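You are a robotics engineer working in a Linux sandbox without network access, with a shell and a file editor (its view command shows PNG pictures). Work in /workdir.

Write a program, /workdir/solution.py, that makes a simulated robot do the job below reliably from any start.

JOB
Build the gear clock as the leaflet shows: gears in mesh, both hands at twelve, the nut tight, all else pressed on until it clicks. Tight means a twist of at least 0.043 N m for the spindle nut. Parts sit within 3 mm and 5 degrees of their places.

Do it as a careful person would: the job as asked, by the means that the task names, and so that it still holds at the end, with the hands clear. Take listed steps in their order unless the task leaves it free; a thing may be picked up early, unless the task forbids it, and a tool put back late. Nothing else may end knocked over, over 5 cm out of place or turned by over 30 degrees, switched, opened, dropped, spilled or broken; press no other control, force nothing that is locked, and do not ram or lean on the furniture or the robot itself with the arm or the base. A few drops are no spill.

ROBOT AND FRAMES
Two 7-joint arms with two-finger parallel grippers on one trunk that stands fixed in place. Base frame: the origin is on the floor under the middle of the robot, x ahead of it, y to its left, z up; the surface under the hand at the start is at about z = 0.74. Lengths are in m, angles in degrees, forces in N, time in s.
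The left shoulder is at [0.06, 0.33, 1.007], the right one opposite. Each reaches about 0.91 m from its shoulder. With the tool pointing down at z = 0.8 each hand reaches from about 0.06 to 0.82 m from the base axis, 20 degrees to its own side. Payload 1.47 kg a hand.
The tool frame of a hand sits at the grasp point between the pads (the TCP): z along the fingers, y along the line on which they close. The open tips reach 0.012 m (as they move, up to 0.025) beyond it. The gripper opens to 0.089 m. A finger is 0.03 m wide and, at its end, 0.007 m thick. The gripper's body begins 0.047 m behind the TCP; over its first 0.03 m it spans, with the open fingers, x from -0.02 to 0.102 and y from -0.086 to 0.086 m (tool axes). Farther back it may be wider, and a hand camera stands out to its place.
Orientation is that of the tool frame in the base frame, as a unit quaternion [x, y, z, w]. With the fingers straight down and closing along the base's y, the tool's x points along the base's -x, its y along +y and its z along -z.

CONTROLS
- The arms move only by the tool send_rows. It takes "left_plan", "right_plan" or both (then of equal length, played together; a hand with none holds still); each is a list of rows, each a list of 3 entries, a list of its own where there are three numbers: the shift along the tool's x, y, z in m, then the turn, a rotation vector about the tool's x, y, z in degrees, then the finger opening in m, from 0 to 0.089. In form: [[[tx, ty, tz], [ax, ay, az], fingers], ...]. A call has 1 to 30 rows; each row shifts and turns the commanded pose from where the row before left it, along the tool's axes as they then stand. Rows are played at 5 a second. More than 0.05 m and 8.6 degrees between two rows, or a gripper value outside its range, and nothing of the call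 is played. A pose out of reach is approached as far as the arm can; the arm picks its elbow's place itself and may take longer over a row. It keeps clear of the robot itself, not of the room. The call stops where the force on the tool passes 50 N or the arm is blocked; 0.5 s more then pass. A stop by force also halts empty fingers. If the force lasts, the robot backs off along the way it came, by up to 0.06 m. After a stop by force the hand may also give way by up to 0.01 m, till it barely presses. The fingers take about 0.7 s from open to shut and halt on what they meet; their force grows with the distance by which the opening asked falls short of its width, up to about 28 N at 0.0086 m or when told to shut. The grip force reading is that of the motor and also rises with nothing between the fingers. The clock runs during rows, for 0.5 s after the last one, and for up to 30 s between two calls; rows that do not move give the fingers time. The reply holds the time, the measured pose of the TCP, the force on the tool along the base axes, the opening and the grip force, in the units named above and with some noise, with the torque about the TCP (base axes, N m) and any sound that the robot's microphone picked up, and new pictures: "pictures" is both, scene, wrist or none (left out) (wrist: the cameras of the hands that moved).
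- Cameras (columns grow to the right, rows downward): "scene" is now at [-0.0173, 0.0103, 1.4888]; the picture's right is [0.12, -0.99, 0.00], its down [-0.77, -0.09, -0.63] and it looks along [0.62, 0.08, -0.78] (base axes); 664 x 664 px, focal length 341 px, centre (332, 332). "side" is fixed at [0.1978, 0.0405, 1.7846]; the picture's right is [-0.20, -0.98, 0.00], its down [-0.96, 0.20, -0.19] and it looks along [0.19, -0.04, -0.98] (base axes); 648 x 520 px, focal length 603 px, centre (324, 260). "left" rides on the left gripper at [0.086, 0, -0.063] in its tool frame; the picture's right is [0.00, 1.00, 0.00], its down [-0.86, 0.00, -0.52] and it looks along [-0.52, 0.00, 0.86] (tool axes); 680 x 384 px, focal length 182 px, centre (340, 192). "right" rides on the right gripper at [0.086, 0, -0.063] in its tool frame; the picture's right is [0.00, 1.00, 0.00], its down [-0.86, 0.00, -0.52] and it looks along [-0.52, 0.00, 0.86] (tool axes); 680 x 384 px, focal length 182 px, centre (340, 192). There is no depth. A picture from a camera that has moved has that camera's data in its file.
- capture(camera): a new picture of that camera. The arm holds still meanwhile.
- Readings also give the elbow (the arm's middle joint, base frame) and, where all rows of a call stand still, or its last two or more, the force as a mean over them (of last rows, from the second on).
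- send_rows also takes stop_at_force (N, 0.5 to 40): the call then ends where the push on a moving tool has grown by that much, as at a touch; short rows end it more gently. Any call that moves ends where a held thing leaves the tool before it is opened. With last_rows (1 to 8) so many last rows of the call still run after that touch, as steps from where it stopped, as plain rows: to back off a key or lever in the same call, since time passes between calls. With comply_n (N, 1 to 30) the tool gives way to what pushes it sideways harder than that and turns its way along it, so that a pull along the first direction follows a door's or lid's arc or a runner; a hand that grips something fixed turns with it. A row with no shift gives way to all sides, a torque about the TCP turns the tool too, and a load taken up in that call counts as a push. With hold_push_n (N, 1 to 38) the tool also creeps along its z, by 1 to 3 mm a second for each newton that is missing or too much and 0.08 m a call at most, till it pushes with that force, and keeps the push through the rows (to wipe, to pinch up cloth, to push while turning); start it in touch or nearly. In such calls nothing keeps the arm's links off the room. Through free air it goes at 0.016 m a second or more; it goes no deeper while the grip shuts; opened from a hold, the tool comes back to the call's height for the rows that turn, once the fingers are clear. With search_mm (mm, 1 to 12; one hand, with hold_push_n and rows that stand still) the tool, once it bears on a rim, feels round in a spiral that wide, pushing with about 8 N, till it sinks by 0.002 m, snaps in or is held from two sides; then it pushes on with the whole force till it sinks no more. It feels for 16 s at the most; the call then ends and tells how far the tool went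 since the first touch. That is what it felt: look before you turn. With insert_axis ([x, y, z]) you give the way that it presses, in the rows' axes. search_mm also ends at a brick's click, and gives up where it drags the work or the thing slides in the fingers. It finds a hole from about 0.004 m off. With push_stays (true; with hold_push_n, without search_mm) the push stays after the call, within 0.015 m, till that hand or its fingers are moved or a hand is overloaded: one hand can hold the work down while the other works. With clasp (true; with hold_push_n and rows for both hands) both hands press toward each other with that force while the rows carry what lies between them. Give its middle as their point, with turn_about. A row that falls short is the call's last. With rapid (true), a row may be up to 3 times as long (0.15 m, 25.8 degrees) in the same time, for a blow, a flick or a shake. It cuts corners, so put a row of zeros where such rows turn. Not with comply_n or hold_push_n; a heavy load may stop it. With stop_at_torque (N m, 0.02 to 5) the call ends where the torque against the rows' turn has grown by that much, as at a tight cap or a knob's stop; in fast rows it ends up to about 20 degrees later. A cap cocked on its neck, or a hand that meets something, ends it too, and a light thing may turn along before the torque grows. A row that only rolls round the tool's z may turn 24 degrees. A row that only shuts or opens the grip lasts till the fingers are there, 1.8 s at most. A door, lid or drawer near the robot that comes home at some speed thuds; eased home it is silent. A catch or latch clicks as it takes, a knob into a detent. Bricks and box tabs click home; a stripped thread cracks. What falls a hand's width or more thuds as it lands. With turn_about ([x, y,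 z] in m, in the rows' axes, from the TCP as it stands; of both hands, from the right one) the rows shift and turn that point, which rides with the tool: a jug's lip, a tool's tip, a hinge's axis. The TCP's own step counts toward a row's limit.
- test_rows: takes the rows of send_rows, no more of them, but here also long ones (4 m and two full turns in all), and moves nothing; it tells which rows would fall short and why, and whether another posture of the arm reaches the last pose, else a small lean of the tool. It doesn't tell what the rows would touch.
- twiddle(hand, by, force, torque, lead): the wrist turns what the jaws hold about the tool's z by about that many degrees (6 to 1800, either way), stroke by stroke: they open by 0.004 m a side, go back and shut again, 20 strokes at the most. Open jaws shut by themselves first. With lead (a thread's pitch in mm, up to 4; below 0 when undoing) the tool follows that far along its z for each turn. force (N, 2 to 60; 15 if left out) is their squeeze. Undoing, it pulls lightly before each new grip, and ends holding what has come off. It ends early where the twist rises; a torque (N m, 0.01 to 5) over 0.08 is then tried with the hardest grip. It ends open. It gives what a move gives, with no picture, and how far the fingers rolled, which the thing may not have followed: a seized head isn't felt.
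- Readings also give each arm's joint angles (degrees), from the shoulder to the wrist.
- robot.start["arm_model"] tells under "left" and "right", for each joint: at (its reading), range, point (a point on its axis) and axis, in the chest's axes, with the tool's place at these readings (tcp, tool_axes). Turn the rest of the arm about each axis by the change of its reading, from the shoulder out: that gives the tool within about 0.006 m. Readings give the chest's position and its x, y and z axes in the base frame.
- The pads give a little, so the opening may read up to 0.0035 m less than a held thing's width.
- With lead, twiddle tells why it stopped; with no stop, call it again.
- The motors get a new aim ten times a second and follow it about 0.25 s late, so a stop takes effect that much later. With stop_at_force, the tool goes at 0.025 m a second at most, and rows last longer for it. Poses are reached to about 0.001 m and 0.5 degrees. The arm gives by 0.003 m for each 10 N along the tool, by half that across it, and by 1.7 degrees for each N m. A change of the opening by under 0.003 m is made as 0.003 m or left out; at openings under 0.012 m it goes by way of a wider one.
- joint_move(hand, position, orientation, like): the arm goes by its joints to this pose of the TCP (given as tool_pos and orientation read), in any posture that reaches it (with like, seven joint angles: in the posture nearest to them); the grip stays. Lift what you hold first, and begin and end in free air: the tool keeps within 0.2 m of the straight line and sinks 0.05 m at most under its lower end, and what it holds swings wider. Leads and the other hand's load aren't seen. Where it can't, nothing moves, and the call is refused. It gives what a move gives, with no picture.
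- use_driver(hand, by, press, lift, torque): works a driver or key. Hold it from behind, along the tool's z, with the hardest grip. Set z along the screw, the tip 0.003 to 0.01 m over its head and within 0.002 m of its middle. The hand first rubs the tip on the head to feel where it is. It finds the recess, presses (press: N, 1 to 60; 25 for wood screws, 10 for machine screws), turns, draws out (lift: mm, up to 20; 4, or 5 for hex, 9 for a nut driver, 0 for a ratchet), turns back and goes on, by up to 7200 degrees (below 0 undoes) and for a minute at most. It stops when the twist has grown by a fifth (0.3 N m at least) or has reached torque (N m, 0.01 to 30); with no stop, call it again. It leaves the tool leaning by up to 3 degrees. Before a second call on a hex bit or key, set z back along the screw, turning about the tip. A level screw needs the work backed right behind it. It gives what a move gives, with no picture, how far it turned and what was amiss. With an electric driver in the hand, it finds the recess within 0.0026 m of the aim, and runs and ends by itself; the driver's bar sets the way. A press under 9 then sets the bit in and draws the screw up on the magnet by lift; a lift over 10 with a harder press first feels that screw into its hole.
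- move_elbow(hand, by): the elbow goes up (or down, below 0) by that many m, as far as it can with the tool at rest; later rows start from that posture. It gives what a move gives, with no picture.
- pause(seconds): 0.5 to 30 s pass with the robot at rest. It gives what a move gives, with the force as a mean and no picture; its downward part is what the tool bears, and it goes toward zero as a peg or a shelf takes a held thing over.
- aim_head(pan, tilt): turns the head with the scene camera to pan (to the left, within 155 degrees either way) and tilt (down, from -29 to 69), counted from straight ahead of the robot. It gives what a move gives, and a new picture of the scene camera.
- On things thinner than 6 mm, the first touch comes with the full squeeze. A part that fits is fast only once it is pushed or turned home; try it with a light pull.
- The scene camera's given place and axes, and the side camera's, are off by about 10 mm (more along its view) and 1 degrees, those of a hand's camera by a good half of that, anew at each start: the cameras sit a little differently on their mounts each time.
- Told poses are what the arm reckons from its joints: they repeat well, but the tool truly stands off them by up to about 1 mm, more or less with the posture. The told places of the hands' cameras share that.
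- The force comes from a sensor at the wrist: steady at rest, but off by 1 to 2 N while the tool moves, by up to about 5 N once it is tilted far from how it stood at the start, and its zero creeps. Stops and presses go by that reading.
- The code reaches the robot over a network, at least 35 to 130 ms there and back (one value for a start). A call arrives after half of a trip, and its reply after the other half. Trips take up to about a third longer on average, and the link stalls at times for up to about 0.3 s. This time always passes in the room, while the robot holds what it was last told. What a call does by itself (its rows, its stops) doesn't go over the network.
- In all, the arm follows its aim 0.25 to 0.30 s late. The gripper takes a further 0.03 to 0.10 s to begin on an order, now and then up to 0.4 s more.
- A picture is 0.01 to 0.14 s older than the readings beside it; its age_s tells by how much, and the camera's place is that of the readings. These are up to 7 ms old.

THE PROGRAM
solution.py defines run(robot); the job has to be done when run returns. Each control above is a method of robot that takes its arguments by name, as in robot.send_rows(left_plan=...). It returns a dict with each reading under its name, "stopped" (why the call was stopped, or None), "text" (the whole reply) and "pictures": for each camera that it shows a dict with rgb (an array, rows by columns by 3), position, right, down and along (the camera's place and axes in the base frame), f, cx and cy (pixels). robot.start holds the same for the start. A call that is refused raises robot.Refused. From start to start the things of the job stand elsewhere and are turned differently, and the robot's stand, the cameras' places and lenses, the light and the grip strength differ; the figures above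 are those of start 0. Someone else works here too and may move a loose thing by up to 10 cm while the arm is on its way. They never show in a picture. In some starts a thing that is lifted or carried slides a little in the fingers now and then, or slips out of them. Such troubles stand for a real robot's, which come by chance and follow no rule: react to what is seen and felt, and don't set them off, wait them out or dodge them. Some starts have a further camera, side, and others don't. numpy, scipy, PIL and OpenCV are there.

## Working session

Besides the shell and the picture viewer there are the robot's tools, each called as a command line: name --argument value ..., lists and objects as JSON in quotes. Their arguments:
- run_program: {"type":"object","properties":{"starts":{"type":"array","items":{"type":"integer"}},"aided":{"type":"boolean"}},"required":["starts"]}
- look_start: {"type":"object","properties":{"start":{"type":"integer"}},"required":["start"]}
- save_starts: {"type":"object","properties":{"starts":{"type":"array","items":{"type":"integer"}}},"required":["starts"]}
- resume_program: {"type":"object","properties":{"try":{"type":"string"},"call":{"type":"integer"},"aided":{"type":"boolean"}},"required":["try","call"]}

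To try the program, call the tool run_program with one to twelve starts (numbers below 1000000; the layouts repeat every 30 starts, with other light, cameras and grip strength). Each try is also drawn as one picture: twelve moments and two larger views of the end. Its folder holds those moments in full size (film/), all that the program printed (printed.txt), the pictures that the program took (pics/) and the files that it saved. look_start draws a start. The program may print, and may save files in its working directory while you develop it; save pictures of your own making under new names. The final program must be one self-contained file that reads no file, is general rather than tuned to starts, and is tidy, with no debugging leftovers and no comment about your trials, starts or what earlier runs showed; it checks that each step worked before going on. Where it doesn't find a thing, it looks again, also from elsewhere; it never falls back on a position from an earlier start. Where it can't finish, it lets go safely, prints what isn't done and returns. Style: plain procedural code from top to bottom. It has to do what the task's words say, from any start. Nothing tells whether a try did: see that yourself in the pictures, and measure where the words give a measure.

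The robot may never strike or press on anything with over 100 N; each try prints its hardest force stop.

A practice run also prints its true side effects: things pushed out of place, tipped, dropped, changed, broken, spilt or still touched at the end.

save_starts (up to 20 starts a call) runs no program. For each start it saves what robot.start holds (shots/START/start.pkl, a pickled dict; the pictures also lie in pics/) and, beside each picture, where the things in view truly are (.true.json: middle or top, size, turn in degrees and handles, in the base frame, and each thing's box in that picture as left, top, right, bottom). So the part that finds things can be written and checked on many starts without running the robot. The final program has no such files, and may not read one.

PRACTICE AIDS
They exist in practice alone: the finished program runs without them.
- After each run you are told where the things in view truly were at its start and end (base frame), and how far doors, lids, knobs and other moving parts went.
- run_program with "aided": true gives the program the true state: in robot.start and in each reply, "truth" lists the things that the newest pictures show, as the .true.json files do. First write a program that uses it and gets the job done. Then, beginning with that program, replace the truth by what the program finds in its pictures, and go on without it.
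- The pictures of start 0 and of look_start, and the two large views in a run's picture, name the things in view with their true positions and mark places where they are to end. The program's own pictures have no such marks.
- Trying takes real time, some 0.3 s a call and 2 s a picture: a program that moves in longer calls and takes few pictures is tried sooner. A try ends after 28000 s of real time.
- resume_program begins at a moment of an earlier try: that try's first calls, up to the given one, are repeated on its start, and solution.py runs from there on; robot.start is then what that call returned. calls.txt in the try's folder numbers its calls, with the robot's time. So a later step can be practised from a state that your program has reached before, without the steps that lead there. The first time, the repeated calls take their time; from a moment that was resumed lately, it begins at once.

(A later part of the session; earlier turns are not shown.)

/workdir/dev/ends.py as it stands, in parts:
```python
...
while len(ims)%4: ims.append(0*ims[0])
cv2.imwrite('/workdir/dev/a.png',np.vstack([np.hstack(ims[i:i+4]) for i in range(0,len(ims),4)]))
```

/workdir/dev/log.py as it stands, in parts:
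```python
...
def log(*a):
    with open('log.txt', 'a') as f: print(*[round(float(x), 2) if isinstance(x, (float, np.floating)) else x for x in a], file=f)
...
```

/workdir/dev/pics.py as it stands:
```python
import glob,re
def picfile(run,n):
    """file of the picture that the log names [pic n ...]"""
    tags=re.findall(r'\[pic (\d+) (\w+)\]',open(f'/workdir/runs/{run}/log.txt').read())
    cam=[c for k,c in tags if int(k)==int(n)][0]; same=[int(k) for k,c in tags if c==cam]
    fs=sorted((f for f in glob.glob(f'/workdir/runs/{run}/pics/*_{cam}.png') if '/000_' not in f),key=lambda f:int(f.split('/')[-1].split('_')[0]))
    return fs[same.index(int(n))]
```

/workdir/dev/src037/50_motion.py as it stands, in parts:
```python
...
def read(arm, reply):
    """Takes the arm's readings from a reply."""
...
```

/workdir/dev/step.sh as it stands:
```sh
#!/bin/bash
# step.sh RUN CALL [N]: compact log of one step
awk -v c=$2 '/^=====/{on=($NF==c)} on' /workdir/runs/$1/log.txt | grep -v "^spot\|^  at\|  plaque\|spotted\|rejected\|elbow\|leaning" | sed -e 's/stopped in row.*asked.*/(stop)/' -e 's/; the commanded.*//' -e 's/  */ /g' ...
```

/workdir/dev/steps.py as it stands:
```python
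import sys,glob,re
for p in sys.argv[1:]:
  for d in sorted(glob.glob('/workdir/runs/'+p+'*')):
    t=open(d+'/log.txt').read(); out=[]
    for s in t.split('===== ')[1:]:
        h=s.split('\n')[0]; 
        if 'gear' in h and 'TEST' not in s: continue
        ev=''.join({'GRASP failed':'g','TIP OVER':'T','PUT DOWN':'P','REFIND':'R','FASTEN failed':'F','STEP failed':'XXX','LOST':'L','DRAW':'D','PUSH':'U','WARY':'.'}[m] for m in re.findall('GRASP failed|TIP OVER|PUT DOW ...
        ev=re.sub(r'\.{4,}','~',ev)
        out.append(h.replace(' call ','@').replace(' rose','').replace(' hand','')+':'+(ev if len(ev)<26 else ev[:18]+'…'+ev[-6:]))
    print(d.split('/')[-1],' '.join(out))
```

run_program --starts '[27,28,29,20,22,1,4,10]'

```text
start 27: the program ran to its end; ended at 4707 s after 2774 calls; force stops 0; side effects: none; picture: runs/038_start27/film.png
truly, at the start (base frame, m): clock plaque middle [0.485, -0.035, 0.764], turned -99.0 degrees; brass gear middle [0.418, 0.177, 0.752], turned 22.0 degrees; silver gear middle [0.416, 0.257, 0.752], turned -13.0 degrees; copper gear middle [0.498, 0.259, 0.752], turned 8.0 degrees; black gear middle [0.5, 0.177, 0.752], turned -20.0 degrees; red axle cap middle [0.4, 0.327, 0.752], turned -90.0 degrees; red axle cap middle [0.446, 0.327, 0.752], turned -90.0 degrees; red axle cap middle [0.492, 0.327, 0.752], turned -90.0 degrees; red axle cap middle [0.538, 0.327, 0.752], turned -90.0 degrees; hour pearl middle [0.402, -0.245, 0.753], turned -90.0 degrees; hour pearl middle [0.402, -0.297, 0.753], turned -90.0 degrees; hour pearl middle [0.402, -0.349, 0.753], turned -90.0 degrees; hour pearl middle [0.402, -0.401, 0.753], turned -90.0 degrees; cream rose stud middle [0.456, -0.299, 0.756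], turned -90.0 degrees; pink rose stud middle [0.456, -0.415, 0.756], turned -90.0 degrees; brown rose stud middle [0.456, -0.241, 0.756], turned -90.0 degrees
truly, at the end (base frame, m): clock plaque middle [0.456, -0.031, 0.764], turned -98.0 degrees; brass gear middle [0.488, -0.078, 0.766], turned -6.0 degrees; silver gear middle [0.469, -0.115, 0.766], turned -23.0 degrees; copper gear middle [0.432, -0.106, 0.766], turned -27.0 degrees; black gear middle [0.424, -0.07, 0.766], turned -28.0 degrees; red axle cap middle [0.424, -0.07, 0.779], turned -77.0 degrees; red axle cap middle [0.432, -0.106, 0.779], turned -124.0 degrees; red axle cap middle [0.469, -0.115, 0.779], turned -88.0 degrees; red axle cap middle [0.488, -0.078, 0.779], turned -86.0 degrees; hour pearl middle [0.459, -0.092, 0.764], turned -88.0 degrees; hour pearl middle [0.514, 0.019, 0.768], turned -70.0 degrees; hour pearl middle [0.461, -0.021, 0.768], turned -38.0 degrees; hour pearl middle [0.421, 0.032, 0.768], turned -25.0 degrees; cream rose stud middle [0.49, -0.038, 0.771], turned -113.0 degrees; pink rose stud middle [0.456, -0.415, 0.756], turned -90.0 degrees; brown rose stud middle [0.454, -0.242, 0.756], turned -90.0 degrees
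Not done: pearl, cream rose, pink rose, brown rose, teal rose

start 28: the program ran to its end; ended at 3868 s after 2310 calls; force stops 1, the hardest at 50 N; side effects: none; picture: runs/038_start28/film.png
truly, at the start (base frame, m): clock plaque middle [0.428, 0.037, 0.764], turned -165.0 degrees; brass gear middle [0.369, 0.274, 0.752], turned 26.0 degrees; silver gear middle [0.361, 0.354, 0.752], turned -9.0 degrees; copper gear middle [0.443, 0.362, 0.752], turned 12.0 degrees; black gear middle [0.451, 0.281, 0.752], turned -16.0 degrees; red axle cap middle [0.34, 0.423, 0.752], turned -86.0 degrees; red axle cap middle [0.386, 0.426, 0.752], turned -86.0 degrees; red axle cap middle [0.431, 0.43, 0.752], turned -86.0 degrees; red axle cap middle [0.477, 0.433, 0.752], turned -86.0 degrees; hour pearl middle [0.352, -0.145, 0.753], turned -90.0 degrees; hour pearl middle [0.352, -0.197, 0.753], turned -90.0 degrees; hour pearl middle [0.352, -0.249, 0.753], turned -90.0 degrees; hour pearl middle [0.352, -0.301, 0.753], turned -90.0 degrees; cream rose stud middle [0.406, -0.199, 0.756], turned -90.0 degrees; pink rose stud middle [0.406, -0.315, 0.756], turned -90.0 degrees; brown rose stud middle [0.406, -0.141, 0.756], turned -90.0 degrees
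truly, at the end (base frame, m): clock plaque middle [0.427, 0.044, 0.764], turned -166.0 degrees; brass gear middle [0.395, -0.003, 0.766], turned -25.0 degrees; silver gear middle [0.355, 0.001, 0.766], turned -63.0 degrees; copper gear middle [0.349, 0.039, 0.766], turned -44.0 degrees; black gear middle [0.379, 0.059, 0.766], turned -21.0 degrees; red axle cap middle [0.379, 0.06, 0.779], turned -32.0 degrees; red axle cap middle [0.348, 0.039, 0.78], turned 131.0 degrees; red axle cap middle [0.354, 0.002, 0.779], turned -31.0 degrees; red axle cap middle [0.395, -0.003, 0.779], turned 143.0 degrees; hour pearl middle [0.495, 0.008, 0.768], turned -82.0 degrees; hour pearl middle [0.53, 0.065, 0.768], turned -156.0 degrees; hour pearl middle [0.473, 0.099, 0.768], turned -102.0 degrees; hour pearl middle [0.438, 0.043, 0.768], turned -131.0 degrees; cream rose stud middle [0.494, -0.077, 0.754], turned 166.0 degrees; pink rose stud middle [0.341, -0.036, 0.768], turned 30.0 degrees; brown rose stud middle [0.314, 0.075, 0.768], turned -108.0 degrees
Not done: cream rose

start 29: the program ran to its end; ended at 3723 s after 2183 calls; force stops 0; side effects: none; picture: runs/038_start29/film.png
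truly, at the start (base frame, m): clock plaque middle [0.546, -0.037, 0.764], turned -94.0 degrees; brass gear middle [0.46, 0.184, 0.752], turned 16.0 degrees; silver gear middle [0.466, 0.264, 0.752], turned -19.0 degrees; copper gear middle [0.547, 0.258, 0.752], turned 2.0 degrees; black gear middle [0.541, 0.176, 0.752], turned -26.0 degrees; red axle cap middle [0.457, 0.335, 0.752], turned -96.0 degrees; red axle cap middle [0.502, 0.331, 0.752], turned -96.0 degrees; red axle cap middle [0.548, 0.326, 0.752], turned -96.0 degrees; red axle cap middle [0.594, 0.321, 0.752], turned -96.0 degrees; hour pearl middle [0.461, -0.238, 0.753], turned -94.0 degrees; hour pearl middle [0.457, -0.29, 0.753], turned -94.0 degrees; hour pearl middle [0.453, -0.342, 0.753], turned -94.0 degrees; hour pearl middle [0.45, -0.394, 0.753], turned -94.0 degrees; cream rose stud middle [0.511, -0.296, 0.756], turned -94.0 degrees; pink rose stud middle [0.502, -0.411, 0.756], turned -94.0 degrees; brown rose stud middle [0.515, -0.238, 0.756], turned -94.0 degrees
truly, at the end (base frame, m): clock plaque middle [0.568, -0.038, 0.764], turned -93.0 degrees; brass gear middle [0.603, -0.082, 0.766], turned 8.0 degrees; silver gear middle [0.587, -0.12, 0.766], turned -95.0 degrees; copper gear middle [0.549, -0.114, 0.766], turned -21.0 degrees; black gear middle [0.539, -0.079, 0.766], turned -23.0 degrees; red axle cap middle [0.55, -0.115, 0.78], turned 151.0 degrees; red axle cap middle [0.539, -0.079, 0.779], turned 158.0 degrees; red axle cap middle [0.587, -0.12, 0.779], turned -124.0 degrees; red axle cap middle [0.604, -0.082, 0.78], turned -26.0 degrees; hour pearl middle [0.622, 0.017, 0.768], turned -89.0 degrees; hour pearl middle [0.572, -0.027, 0.768], turned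 166.0 degrees; hour pearl middle [0.528, 0.022, 0.768], turned -59.0 degrees; hour pearl middle [0.578, 0.067, 0.768], turned -157.0 degrees; cream rose stud middle [0.632, -0.041, 0.768], turned 116.0 degrees; pink rose stud middle [0.619, -0.143, 0.768], turned -131.0 degrees; brown rose stud middle [0.506, -0.137, 0.768], turned 8.0 degrees
Not done: teal rose

start 20: the program ran to its end; ended at 4138 s after 2489 calls; force stops 0; side effects: none; picture: runs/038_start20/film.png
truly, at the start (base frame, m): clock plaque middle [0.542, -0.084, 0.764], turned -162.0 degrees; brass gear middle [0.455, 0.133, 0.752], turned 19.0 degrees; silver gear middle [0.457, 0.213, 0.752], turned -16.0 degrees; copper gear middle [0.539, 0.211, 0.752], turned 5.0 degrees; black gear middle [0.537, 0.129, 0.752], turned -23.0 degrees; red axle cap middle [0.445, 0.284, 0.752], turned -93.0 degrees; red axle cap middle [0.49, 0.281, 0.752], turned -93.0 degrees; red axle cap middle [0.536, 0.279, 0.752], turned -93.0 degrees; red axle cap middle [0.582, 0.277, 0.752], turned -93.0 degrees; hour pearl middle [0.452, -0.295, 0.753], turned -90.0 degrees; hour pearl middle [0.452, -0.347, 0.753], turned -90.0 degrees; hour pearl middle [0.452, -0.399, 0.753], turned -90.0 degrees; hour pearl middle [0.452, -0.451, 0.753], turned -90.0 degrees; cream rose stud middle [0.506, -0.349, 0.756], turned -90.0 degrees; pink rose stud middle [0.506, -0.465, 0.756], turned -90.0 degrees; brown rose stud middle [0.506, -0.291, 0.756], turned -90.0 degrees
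truly, at the end (base frame, m): clock plaque middle [0.461, -0.023, 0.764], turned -172.0 degrees; brass gear middle [0.425, -0.067, 0.766], turned 13.0 degrees; silver gear middle [0.385, -0.059, 0.766], turned -29.0 degrees; copper gear middle [0.382, -0.021, 0.766], turned -1.0 degrees; black gear middle [0.415, -0.003, 0.766], turned -56.0 degrees; red axle cap middle [0.414, -0.003, 0.78], turned -153.0 degrees; red axle cap middle [0.382, -0.021, 0.78], turned 92.0 degrees; red axle cap middle [0.425, -0.067, 0.779], turned -125.0 degrees; red axle cap middle [0.385, -0.058, 0.779], turned 130.0 degrees; hour pearl middle [0.472, -0.026, 0.768], turned -41.0 degrees; hour pearl middle [0.526, -0.066, 0.768], turned -87.0 degrees; hour pearl middle [0.512, 0.028, 0.768], turned 146.0 degrees; hour pearl middle [0.566, -0.012, 0.768], turned 19.0 degrees; cream rose stud middle [0.494, -0.046, 0.771], turned 107.0 degrees; pink rose stud middle [0.368, -0.094, 0.768], turned -67.0 degrees; brown rose stud middle [0.517, -0.055, 0.781], turned 138.0 degrees
Not done: cream rose, brown rose, teal rose

start 22: the program ran to its end; ended at 3482 s after 2273 calls; force stops 0; side effects: none; picture: runs/038_start22/film.png
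truly, at the start (base frame, m): clock plaque middle [0.536, 0.068, 0.764], turned -166.0 degrees; brass gear middle [0.454, 0.29, 0.752], turned 15.0 degrees; silver gear middle [0.462, 0.369, 0.752], turned -20.0 degrees; copper gear middle [0.544, 0.361, 0.752], turned 1.0 degrees; black gear middle [0.536, 0.28, 0.752], turned -27.0 degrees; red axle cap middle [0.455, 0.441, 0.752], turned -97.0 degrees; red axle cap middle [0.501, 0.435, 0.752], turned -97.0 degrees; red axle cap middle [0.546, 0.429, 0.752], turned -97.0 degrees; red axle cap middle [0.592, 0.424, 0.752], turned -97.0 degrees; hour pearl middle [0.452, -0.145, 0.753], turned -90.0 degrees; hour pearl middle [0.452, -0.197, 0.753], turned -90.0 degrees; hour pearl middle [0.452, -0.249, 0.753], turned -90.0 degrees; hour pearl middle [0.452, -0.301, 0.753], turned -90.0 degrees; cream rose stud middle [0.506, -0.199, 0.756], turned -90.0 degrees; pink rose stud middle [0.506, -0.315, 0.756], turned -90.0 degrees; brown rose stud middle [0.506, -0.141, 0.756], turned -90.0 degrees
truly, at the end (base frame, m): clock plaque middle [0.532, 0.065, 0.764], turned -167.0 degrees; brass gear middle [0.5, 0.019, 0.766], turned -20.0 degrees; silver gear middle [0.459, 0.024, 0.766], turned -66.0 degrees; copper gear middle [0.454, 0.062, 0.766], turned -42.0 degrees; black gear middle [0.485, 0.082, 0.766], turned -61.0 degrees; red axle cap middle [0.454, 0.062, 0.779], turned -148.0 degrees; red axle cap middle [0.485, 0.082, 0.779], turned -151.0 degrees; red axle cap middle [0.459, 0.024, 0.779], turned 26.0 degrees; red axle cap middle [0.5, 0.019, 0.78], turned -146.0 degrees; hour pearl middle [0.636, 0.085, 0.768], turned 33.0 degrees; hour pearl middle [0.6, 0.029, 0.768], turned -55.0 degrees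; hour pearl middle [0.544, 0.064, 0.768], turned -61.0 degrees; hour pearl middle [0.579, 0.12, 0.768], turned -72.0 degrees; cream rose stud middle [0.548, 0.003, 0.768], turned 131.0 degrees; pink rose stud middle [0.445, -0.013, 0.768], turned -117.0 degrees; brown rose stud middle [0.42, 0.097, 0.768], turned -102.0 degrees
The clock is built.

start 1: the program ran to its end; ended at 4359 s after 2658 calls; force stops 0; side effects: none; picture: runs/038_start1/film.png
truly, at the start (base frame, m): clock plaque middle [0.477, -0.018, 0.764], turned 17.0 degrees; brass gear middle [0.418, 0.227, 0.752], turned 22.0 degrees; silver gear middle [0.416, 0.307, 0.752], turned -13.0 degrees; copper gear middle [0.498, 0.309, 0.752], turned 8.0 degrees; black gear middle [0.5, 0.227, 0.752], turned -20.0 degrees; red axle cap middle [0.4, 0.377, 0.752], turned -90.0 degrees; red axle cap middle [0.446, 0.377, 0.752], turned -90.0 degrees; red axle cap middle [0.492, 0.377, 0.752], turned -90.0 degrees; red axle cap middle [0.538, 0.377, 0.752], turned -90.0 degrees; hour pearl middle [0.402, -0.195, 0.753], turned -90.0 degrees; hour pearl middle [0.402, -0.247, 0.753], turned -90.0 degrees; hour pearl middle [0.402, -0.299, 0.753], turned -90.0 degrees; hour pearl middle [0.402, -0.351, 0.753], turned -90.0 degrees; cream rose stud middle [0.456, -0.249, 0.756], turned -90.0 degrees; pink rose stud middle [0.456, -0.365, 0.756], turned -90.0 degrees; brown rose stud middle [0.456, -0.191, 0.756], turned -90.0 degrees
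truly, at the end (base frame, m): clock plaque middle [0.459, 0.031, 0.764], turned 10.0 degrees; brass gear middle [0.494, 0.075, 0.766], turned -24.0 degrees; silver gear middle [0.535, 0.068, 0.766], turned -87.0 degrees; copper gear middle [0.537, 0.03, 0.766], turned -24.0 degrees; black gear middle [0.506, 0.012, 0.766], turned -14.0 degrees; red axle cap middle [0.537, 0.03, 0.779], turned -145.0 degrees; red axle cap middle [0.506, 0.012, 0.779], turned -145.0 degrees; red axle cap middle [0.534, 0.068, 0.779], turned -146.0 degrees; red axle cap middle [0.494, 0.075, 0.779], turned -131.0 degrees; hour pearl middle [0.409, -0.021, 0.768], turned 148.0 degrees; hour pearl middle [0.447, 0.033, 0.768], turned -151.0 degrees; hour pearl middle [0.393, 0.072, 0.768], turned -68.0 degrees; hour pearl middle [0.355, 0.017, 0.768], turned -36.0 degrees; cream rose stud middle [0.447, 0.094, 0.768], turned 2.0 degrees; pink rose stud middle [0.55, 0.104, 0.768], turned -96.0 degrees; brown rose stud middle [0.568, -0.007, 0.768], turned -120.0 degrees
The clock is built.

start 4: the program ran to its end; ended at 3547 s after 2191 calls; force stops 0; side effects: none; picture: runs/038_start4/film.png
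truly, at the start (base frame, m): clock plaque middle [0.592, -0.076, 0.764], turned 170.0 degrees; brass gear middle [0.511, 0.179, 0.752], turned 22.0 degrees; silver gear middle [0.509, 0.259, 0.752], turned -13.0 degrees; copper gear middle [0.591, 0.261, 0.752], turned 8.0 degrees; black gear middle [0.593, 0.179, 0.752], turned -20.0 degrees; red axle cap middle [0.493, 0.329, 0.752], turned -90.0 degrees; red axle cap middle [0.539, 0.329, 0.752], turned -90.0 degrees; red axle cap middle [0.585, 0.329, 0.752], turned -90.0 degrees; red axle cap middle [0.631, 0.328, 0.752], turned -90.0 degrees; hour pearl middle [0.502, -0.245, 0.753], turned -90.0 degrees; hour pearl middle [0.502, -0.297, 0.753], turned -90.0 degrees; hour pearl middle [0.502, -0.349, 0.753], turned -90.0 degrees; hour pearl middle [0.502, -0.401, 0.753], turned -90.0 degrees; cream rose stud middle [0.556, -0.299, 0.756], turned -90.0 degrees; pink rose stud middle [0.556, -0.415, 0.756], turned -90.0 degrees; brown rose stud middle [0.556, -0.241, 0.756], turned -90.0 degrees
truly, at the end (base frame, m): clock plaque middle [0.595, -0.06, 0.764], turned 173.0 degrees; brass gear middle [0.549, -0.092, 0.766], turned -23.0 degrees; silver gear middle [0.512, -0.074, 0.766], turned -18.0 degrees; copper gear middle [0.52, -0.037, 0.766], turned -35.0 degrees; black gear middle [0.556, -0.029, 0.766], turned -16.0 degrees; red axle cap middle [0.555, -0.029, 0.779], turned -85.0 degrees; red axle cap middle [0.52, -0.037, 0.779], turned -165.0 degrees; red axle cap middle [0.549, -0.093, 0.779], turned -20.0 degrees; red axle cap middle [0.512, -0.074, 0.779], turned 150.0 degrees; hour pearl middle [0.658, -0.024, 0.768], turned 95.0 degrees; hour pearl middle [0.647, -0.117, 0.768],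 turned 3.0 degrees; hour pearl middle [0.605, -0.065, 0.768], turned -40.0 degrees; hour pearl middle [0.699, -0.076, 0.768], turned -46.0 degrees; cream rose stud middle [0.588, -0.124, 0.768], turned -32.0 degrees; pink rose stud middle [0.487, -0.104, 0.768], turned -136.0 degrees; brown rose stud middle [0.5, 0.007, 0.768], turned 9.0 degrees
Not done: teal rose

start 10: the program ran to its end; ended at 3838 s after 2268 calls; force stops 0; side effects: none; picture: runs/038_start10/film.png
truly, at the start (base frame, m): clock plaque middle [0.539, 0.08, 0.764], turned 4.0 degrees; brass gear middle [0.468, 0.327, 0.752], turned 22.0 degrees; silver gear middle [0.466, 0.407, 0.752], turned -13.0 degrees; copper gear middle [0.548, 0.409, 0.752], turned 8.0 degrees; black gear middle [0.55, 0.327, 0.752], turned -20.0 degrees; red axle cap middle [0.45, 0.477, 0.752], turned -90.0 degrees; red axle cap middle [0.496, 0.477, 0.752], turned -90.0 degrees; red axle cap middle [0.542, 0.477, 0.752], turned -90.0 degrees; red axle cap middle [0.588, 0.477, 0.752], turned -90.0 degrees; hour pearl middle [0.452, -0.095, 0.753], turned -90.0 degrees; hour pearl middle [0.452, -0.147, 0.753], turned -90.0 degrees; hour pearl middle [0.452, -0.199, 0.753], turned -90.0 degrees; hour pearl middle [0.452, -0.251, 0.753], turned -90.0 degrees; cream rose stud middle [0.506, -0.149, 0.756], turned -90.0 degrees; pink rose stud middle [0.506, -0.265, 0.756], turned -90.0 degrees; brown rose stud middle [0.506, -0.091, 0.756], turned -90.0 degrees
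truly, at the end (base frame, m): clock plaque middle [0.536, 0.08, 0.764], turned 5.0 degrees; brass gear middle [0.575, 0.121, 0.766], turned -1.0 degrees; silver gear middle [0.615, 0.11, 0.766], turned -68.0 degrees; copper gear middle [0.614, 0.072, 0.766], turned -43.0 degrees; black gear middle [0.581, 0.057, 0.766], turned -42.0 degrees; red axle cap middle [0.581, 0.057, 0.779], turned -143.0 degrees; red axle cap middle [0.615, 0.11, 0.78], turned -131.0 degrees; red axle cap middle [0.615, 0.072, 0.78], turned -128.0 degrees; red axle cap middle [0.575, 0.121, 0.779], turned -135.0 degrees; hour pearl middle [0.431, 0.075, 0.768], turned -134.0 degrees; hour pearl middle [0.474, 0.126, 0.768], turned -55.0 degrees; hour pearl middle [0.482, 0.032, 0.768], turned -91.0 degrees; hour pearl middle [0.525, 0.083, 0.768], turned -60.0 degrees; cream rose stud middle [0.53, 0.143, 0.768], turned -58.0 degrees; pink rose stud middle [0.633, 0.144, 0.768], turned 50.0 degrees; brown rose stud middle [0.642, 0.032, 0.768], turned -92.0 degrees
Not done: teal rose
```

```bash
cd /workdir; python3 dev/steps.py 038; cat runs/038*/log.txt | grep "lift pull" | awk '{printf "%.0f\n", $3*2}' | sort -n | uniq -c | tr '\n' ';'; grep -h -A8 "PUSH" runs/038*/log.txt | grep "pushed"
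```

```text
038_start1 cap@176:L cap@228:.L cap@282:.L cap@338:.LgP pearl@418:Lggggg. pearl@629:.LggggggggggggggggggURT pearl@1013:.LPT pearl@1103:.PPTLT hour@1243: minute@1288: nut@1376:L cream@1597:LgURgggggggURggggg…gg.PPT pink@2202:LPgTPT brown@2362:gTLPgPT teal@2519:LTPTT
038_start10 cap@167:L cap@223:.L cap@279:.L. cap@349:~TPPPPPPPPPPPPPPPPPPPTLPT pearl@805:LT pearl@902:.Lggg. pearl@1019:.LP pearl@1096:.PTLT hour@1216: minute@1263: nut@1307:LT cream@1490:LPg pink@1585:PLTPTgPgPT brown@1800:L teal@1864:LTgTggPgPggPTPgPgP…ggXXXR
038_start20 cap@195:L cap@252:.LPPT cap@360:.LPT cap@450:.L pearl@506:L pearl@578:.LgP pearl@663:.LgggggPPT pearl@877:.LPT hour@972: minute@1014: nut@1054:LPPgPgPT cream@1351:LgURgURggggggggggg…ggXXXR pink@1761:LTPgPTPPT.PPggggPT brown@2292:LP~XXX
038_start22 cap@163:LgP cap@237:.LPT cap@337:.L cap@395:.L pearl@453:L pearl@518:.L. pearl@610:.PLP pearl@714:.TLT hour@816: minute@889: nut@932:L cream@1118:LPTPgPPPgPT pink@1326:LTPTPgggPTR brown@1543:LPPP teal@2181:LP
038_start27 cap@252:LTPTT cap@388:.PL cap@467:.PLP cap@559:.L~PPT pearl@690:LgggP pearl@803:.Lgggggggg. pearl@974:.Lggg..ggPPTgggggg...T pearl@1461:..ggggggggggggggg.…ggXXXR hour@2084: minute@2128: nut@2178:L cream@2361:LgggURggggURgggggg…gggXXX
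038_start28 cap@172:LPTT cap@284:.LPT cap@372:.L cap@425:.LTT pearl@514:Lgg pearl@617:.LgURPTTPTPT pearl@818:.LPT pearl@925:.TTPTLgggPT hour@1147: minute@1207: nut@1251:L cream@1443:Lggggggggggggggggg…ggXXXR pink@1900:LTPgTT brown@2045:LPgTgPgPTg teal@2220:LTg
038_start29 cap@227:LTT cap@314:.LP cap@390:.LPT cap@494:.L pearl@553:LggP pearl@660:.LPT pearl@764:.LgP pearl@863:.LPT hour@980: minute@1031: nut@1098:LPT cream@1329:LggT pink@1423:LT brown@1498:LPg teal@1585:LgggggURgggggggggg…ggXXXR
038_start4 cap@168:LPT cap@257:.LPPT cap@364:.PLgP cap@464:.LT pearl@542:LgURT pearl@647:.LT pearl@729:.LgggggPT pearl@868:.L hour@939: minute@999: nut@1067:LPT cream@1311:L pink@1372:LPggPgT brown@1509:L..gT teal@1615:Lggggggggggggggggg…ggXXXR
     21 -1;     73 -0;    227 0;    124 1;      4 2;  pushed [ 1.59 -4.04  0.09] [ 0.8 -7.3  1.9]
  pushed [ 1.15 -3.28 -0.58] [ 0.6 -6.1  0.4]
  pushed [ 1.89 -3.64 -0.56] [ 0.9 -6.7  0.8]
  pushed [ 0.75 -2.49 -0.58] [ 0.9 -5.8  2.6]
  pushed [ 2.26 -9.78  0.07] [ 0.  -0.1  0.5]
  pushed [ 3.98 -1.82  1.42] [ 4.8 -1.9  2. ]
  pushed [ 4.16 -1.79  1.61] [ 4.9 -2.   1.4]
  pushed [  4.48 -15.2   -1.05] [0.3 0.4 0.6]
  pushed [-3.13  1.22 -1.19] [-6.6  0.   0.7]
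  pushed [-19.54   0.97  -0.65] [-0.1 -1.  -1. ]
  pushed [ 1.15 -4.13 -0.42] [-0.6 -6.5  1.9]
```

```bash
cd /workdir; sed -i 's/grep -v "^spot\\|/grep -v "choice\\|lift pull\\|^spot\\|/' dev/step.sh; for a in "038_start1 629 6" "038_start10 349 6" "038_start22 1543 9" "038_start27 1461 5" "038_start10 1864 9" "038_start20 1351 5" "038_start20 2292 4" "038_start27 2361 5" "038_start28 1443 4" "038_start29 1585 4" "038_start4 1615 4"; do W=165 dev/step.sh $a | tail -n +3; echo; done
```

```text
656  identify [462.13 -61.51 764.91 221.74] 0.27 62| felt -0.21 yaw -119.27 shift 10.5| grip 0.0 [ 11.09 0.6 -27.9 341.07] [462.15 -61.51 759.7 ] X
671  identify [451. -73.98 759.91 51.08] 0.28 62| felt -0.01 yaw -38.78 shift -10.5| grip 0.0 [-10.51 0.6 -27.6 89.87] [451. -73.98 759.9 ] X
686  identify [426.66 -84.05 759.91 25.2 ] 0.3 62| felt 0.19 yaw 13.85 shift 10.5| grip 0.0 [ 10.36 0.6 -27.6 11.53] [426.66 -84.04 760.1 ] X
701  identify [428.43 -83.99 753.91 177.06] 0.22 62| felt 0.19 yaw -110.27 shift -10.5| grip 0.0 [-10.28 0.6 -27.6 287.43] [428.43 -83.98 760.1 ] X

375  identify [599.69 171.22 752.01 -12.12] 0.43 62| felt -0.71 yaw 3.61 shift 10.5| grip 12.0 [ 10.34 0.6 -27.5 -15.79] [599.72 171.25 757.3 ]|TIP OVER [450.45 107.
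393  identify [450.83 108.27 754.31 184.28] 0.59 62| felt 0.29 yaw 5.43 shift 0| grip 12.9 [ -0.47 0.6 -27.5 178.66] [450.81 108.27 760.6 ]|PUT DOWN [450.45 107.24 7
409  identify [449.75 107.52 754.31 170.24] 0.47 62| felt 0.29 yaw -7.72 shift 0| grip 12.9 [ 0.24 0.6 -27.4 178.04] [449.74 107.53 760.6 ]|PUT DOWN [450.45 107.24 7
425  identify [450.5 108.43 754.31 170.56] 0.45 62| felt 0.09 yaw -6.57 shift 0| grip 12.9 [ 0.2 0.6 -27.8 177.33] [450.49 108.43 760.4 ]|PUT DOWN [450.45 107.24 760

1752  identify [421.4 62.26 762.99 0. ] 0.39 0| felt -0.07 yaw -4.66 shift 0| grip 29.3 [ -0.01 0.6 -32.08 4.59] [421.41 62.26 757.92]| held [ 2.42 -2.35 -32.08 4.59
1906  identify [420.3 61.9 758.09 -0. ] 0.43 0| felt -0.1 yaw -7.59 shift 0| grip 29.3 [ -0.24 0.6 -32.22 7.45] [420.31 61.9 757.98]| held [ 5.35 -0.26 -32.22 7.45] 
2089  identify [421.8 61.98 752.03 -0. ] 0.43 0| felt 0.05 yaw 5.29 shift 0| grip 28.8 [ 0.11 0.6 -32.02 -5.27] [421.79 61.98 758.08]| held [ 1.94 0.63 -32.02 -5.27]

1471  identify none [489.35 107.99 749.83 -3.91] 0.09
1475  identify none [355.6 174.65 738.83 95.37] 0.06
1479  identify none [516.11 113.58 749.83 -10.6 ] 0.1| survey (-90, 170) left WARY

1908  identify none [444.78 51.28 765.38 0. ] 0.12
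1916  identify [441.22 59.99 760.38 0. ] 0.61 72| felt 23.75 yaw -54.35 shift -10.5 X
1924  identify [441.11 59.96 760.38 0. ] 0.62 72| felt 0.6 yaw 78.68 shift 10.5| grip 28.5 [ 11.06 0.6 -27.72 -78.55] [441.06 59.95 760.98]|TIP OVER [447.5 104.92 76
1943  identify none [445.84 112.03 765.38 -0. ] -0.11
1952  identify [445.71 86.38 754.38 -0. ] 0.57 72| felt 13.0 yaw -11.28 shift -10.5 X
1960  identify [445.73 86.39 754.38 -0. ] 0.58 72| felt 11.45 yaw -83.81 shift 10.5 X
1969  identify [445.68 85.46 754.38 -0. ] 0.62 72| felt 0.6 yaw 27.13 shift 0| grip 27.3 [ -0.04 0.6 -27.32 -26.93] [445.63 85.45 760.98]|PUT DOWN [452.21 48.55 760.

PUSH plaque [-3.17 86.05] [ 459.08 -161.46 777.88] [ 449.75 -129.81 777.88]| pushed [ 0.75 -2.49 -0.58] [ 0.9 -5.8 2.6]|REFIND plaque
1391  identify none [ 484.79 -130.96 744.83 -68.66] 0.09
1399  identify [ 484.34 -117.77 744.83 -77.33] 0.36 62| felt 12.31 yaw -76.43 shift -10.5 X

2332  identify none [492.65 -44.68 754.04 0. ] 0.2
2340  identify [519.06 -52.54 754.04 240.94] 0.32 62

2394  identify [576.12 10.91 751.88 172.82] 0.25 62| felt 0.35 yaw -7.55 shift 0| grip 0.0 [ -0.45 0.6 -27.47 180.38] [576.11 10.92 758.23] X
2409  identify [575.08 7.28 739.18 170.84] 0.31 62| felt 12.69 yaw -6.78 shift -10.5 X
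PUSH plaque [-55.7 82.02] [590.74 -35.59 777.58] [558.12 -30.58 777.58]| pushed [ 3.98 -1.82 1.42] [ 4.8 -1.9 2. ]|REFIND plaque

1485  identify [452.73 8.02 760.83 239.93] 0.3 62| felt 1.57 yaw -44.28 shift 10.5| grip 0.0 [ 10.44 0.6 -27.8 284.34] [452.63 8.27 762.4 ] X
1500  identify [452.27 8.26 760.83 238.9 ] 0.31 62| felt 1.6 yaw -43.23 shift 10.5| grip 0.0 [ 10.01 0.6 -27.17 282.08] [452.18 8.5 762.43] X

1627  identify [481.68 -4.62 762.99 -0. ] 0.17 72| felt 0.23 yaw 2.66 shift 10.5| grip 0.0 [ 10.47 0.6 -27.48 -2.52] [481.66 -4.62 758.22] X
1642  identify [469.48 -4.41 751.99 -12.54] 0.17 62| felt 0.13 yaw -10.51 shift 10.5| grip 0.0 [ 10.21 0.6 -27.68 -2.1 ] [469.48 -4.42 758.12] X

1655  identify [ 540.18 -118.21 758.86 265.15] 0.25 62| felt 4.94 yaw 13.97 shift 10.5| grip 0.0 [ 9.7 0.6 -32.04 251.02] [ 540.18 -118.21 758.86] X
1669  identify [ 547.49 -118.01 763.86 267.83] 0.28 62| felt 4.2 yaw -119.5 shift -10.5| grip 0.0 [-10.35 0.6 -30.44 387.26] [ 547.49 -118.01 758.86] X
```

```bash
cd /workdir; cat > dev/drop_pics.py <<'E'
"""drop_pics.py RUN:CALL ...: the first pictures after the drop in that step, and the last identify picture"""
import sys,re,cv2,numpy as np
from pics import picfile
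ims=[]
for spec in sys.argv[1:]:
    run,c=spec.split(':'); t=open(f'/workdir/runs/{run}/log.txt').read()
    s=[x for x in t.split('===== ')[1:] if x.split('\n')[0].endswith(' '+c)][0]
    s=s[s.find('LOST') if 'LOST' in s else 0:]; n=re.findall(r'\[pic (\d+)',s)[0]
    im=cv2.resize(cv2.imread(picfile(run,n))[0:300,110:570],None,fx=1,fy=1); cv2.putText(im,f'{run[9:]}:{c} {s and n}',(4,16),0,.6,(0,0,255),2); ims.append(im)
while len(ims)%4: ims.append(ims[0]*0)
cv2.imwrite('/workdir/dev/a.png',np.vstack([np.hstack(ims[i:i+4]) for i in range(0,len(ims),4)]))
E
cd dev; python3 drop_pics.py 038_start1:418 038_start1:629 038_start27:803 038_start27:974 038_start1:1597 038_start20:1351 038_start20:2292 038_start27:2361 038_start28:1443 038_start29:1585 038_start4:1615 038_start10:902
```

```text
(no output)
```

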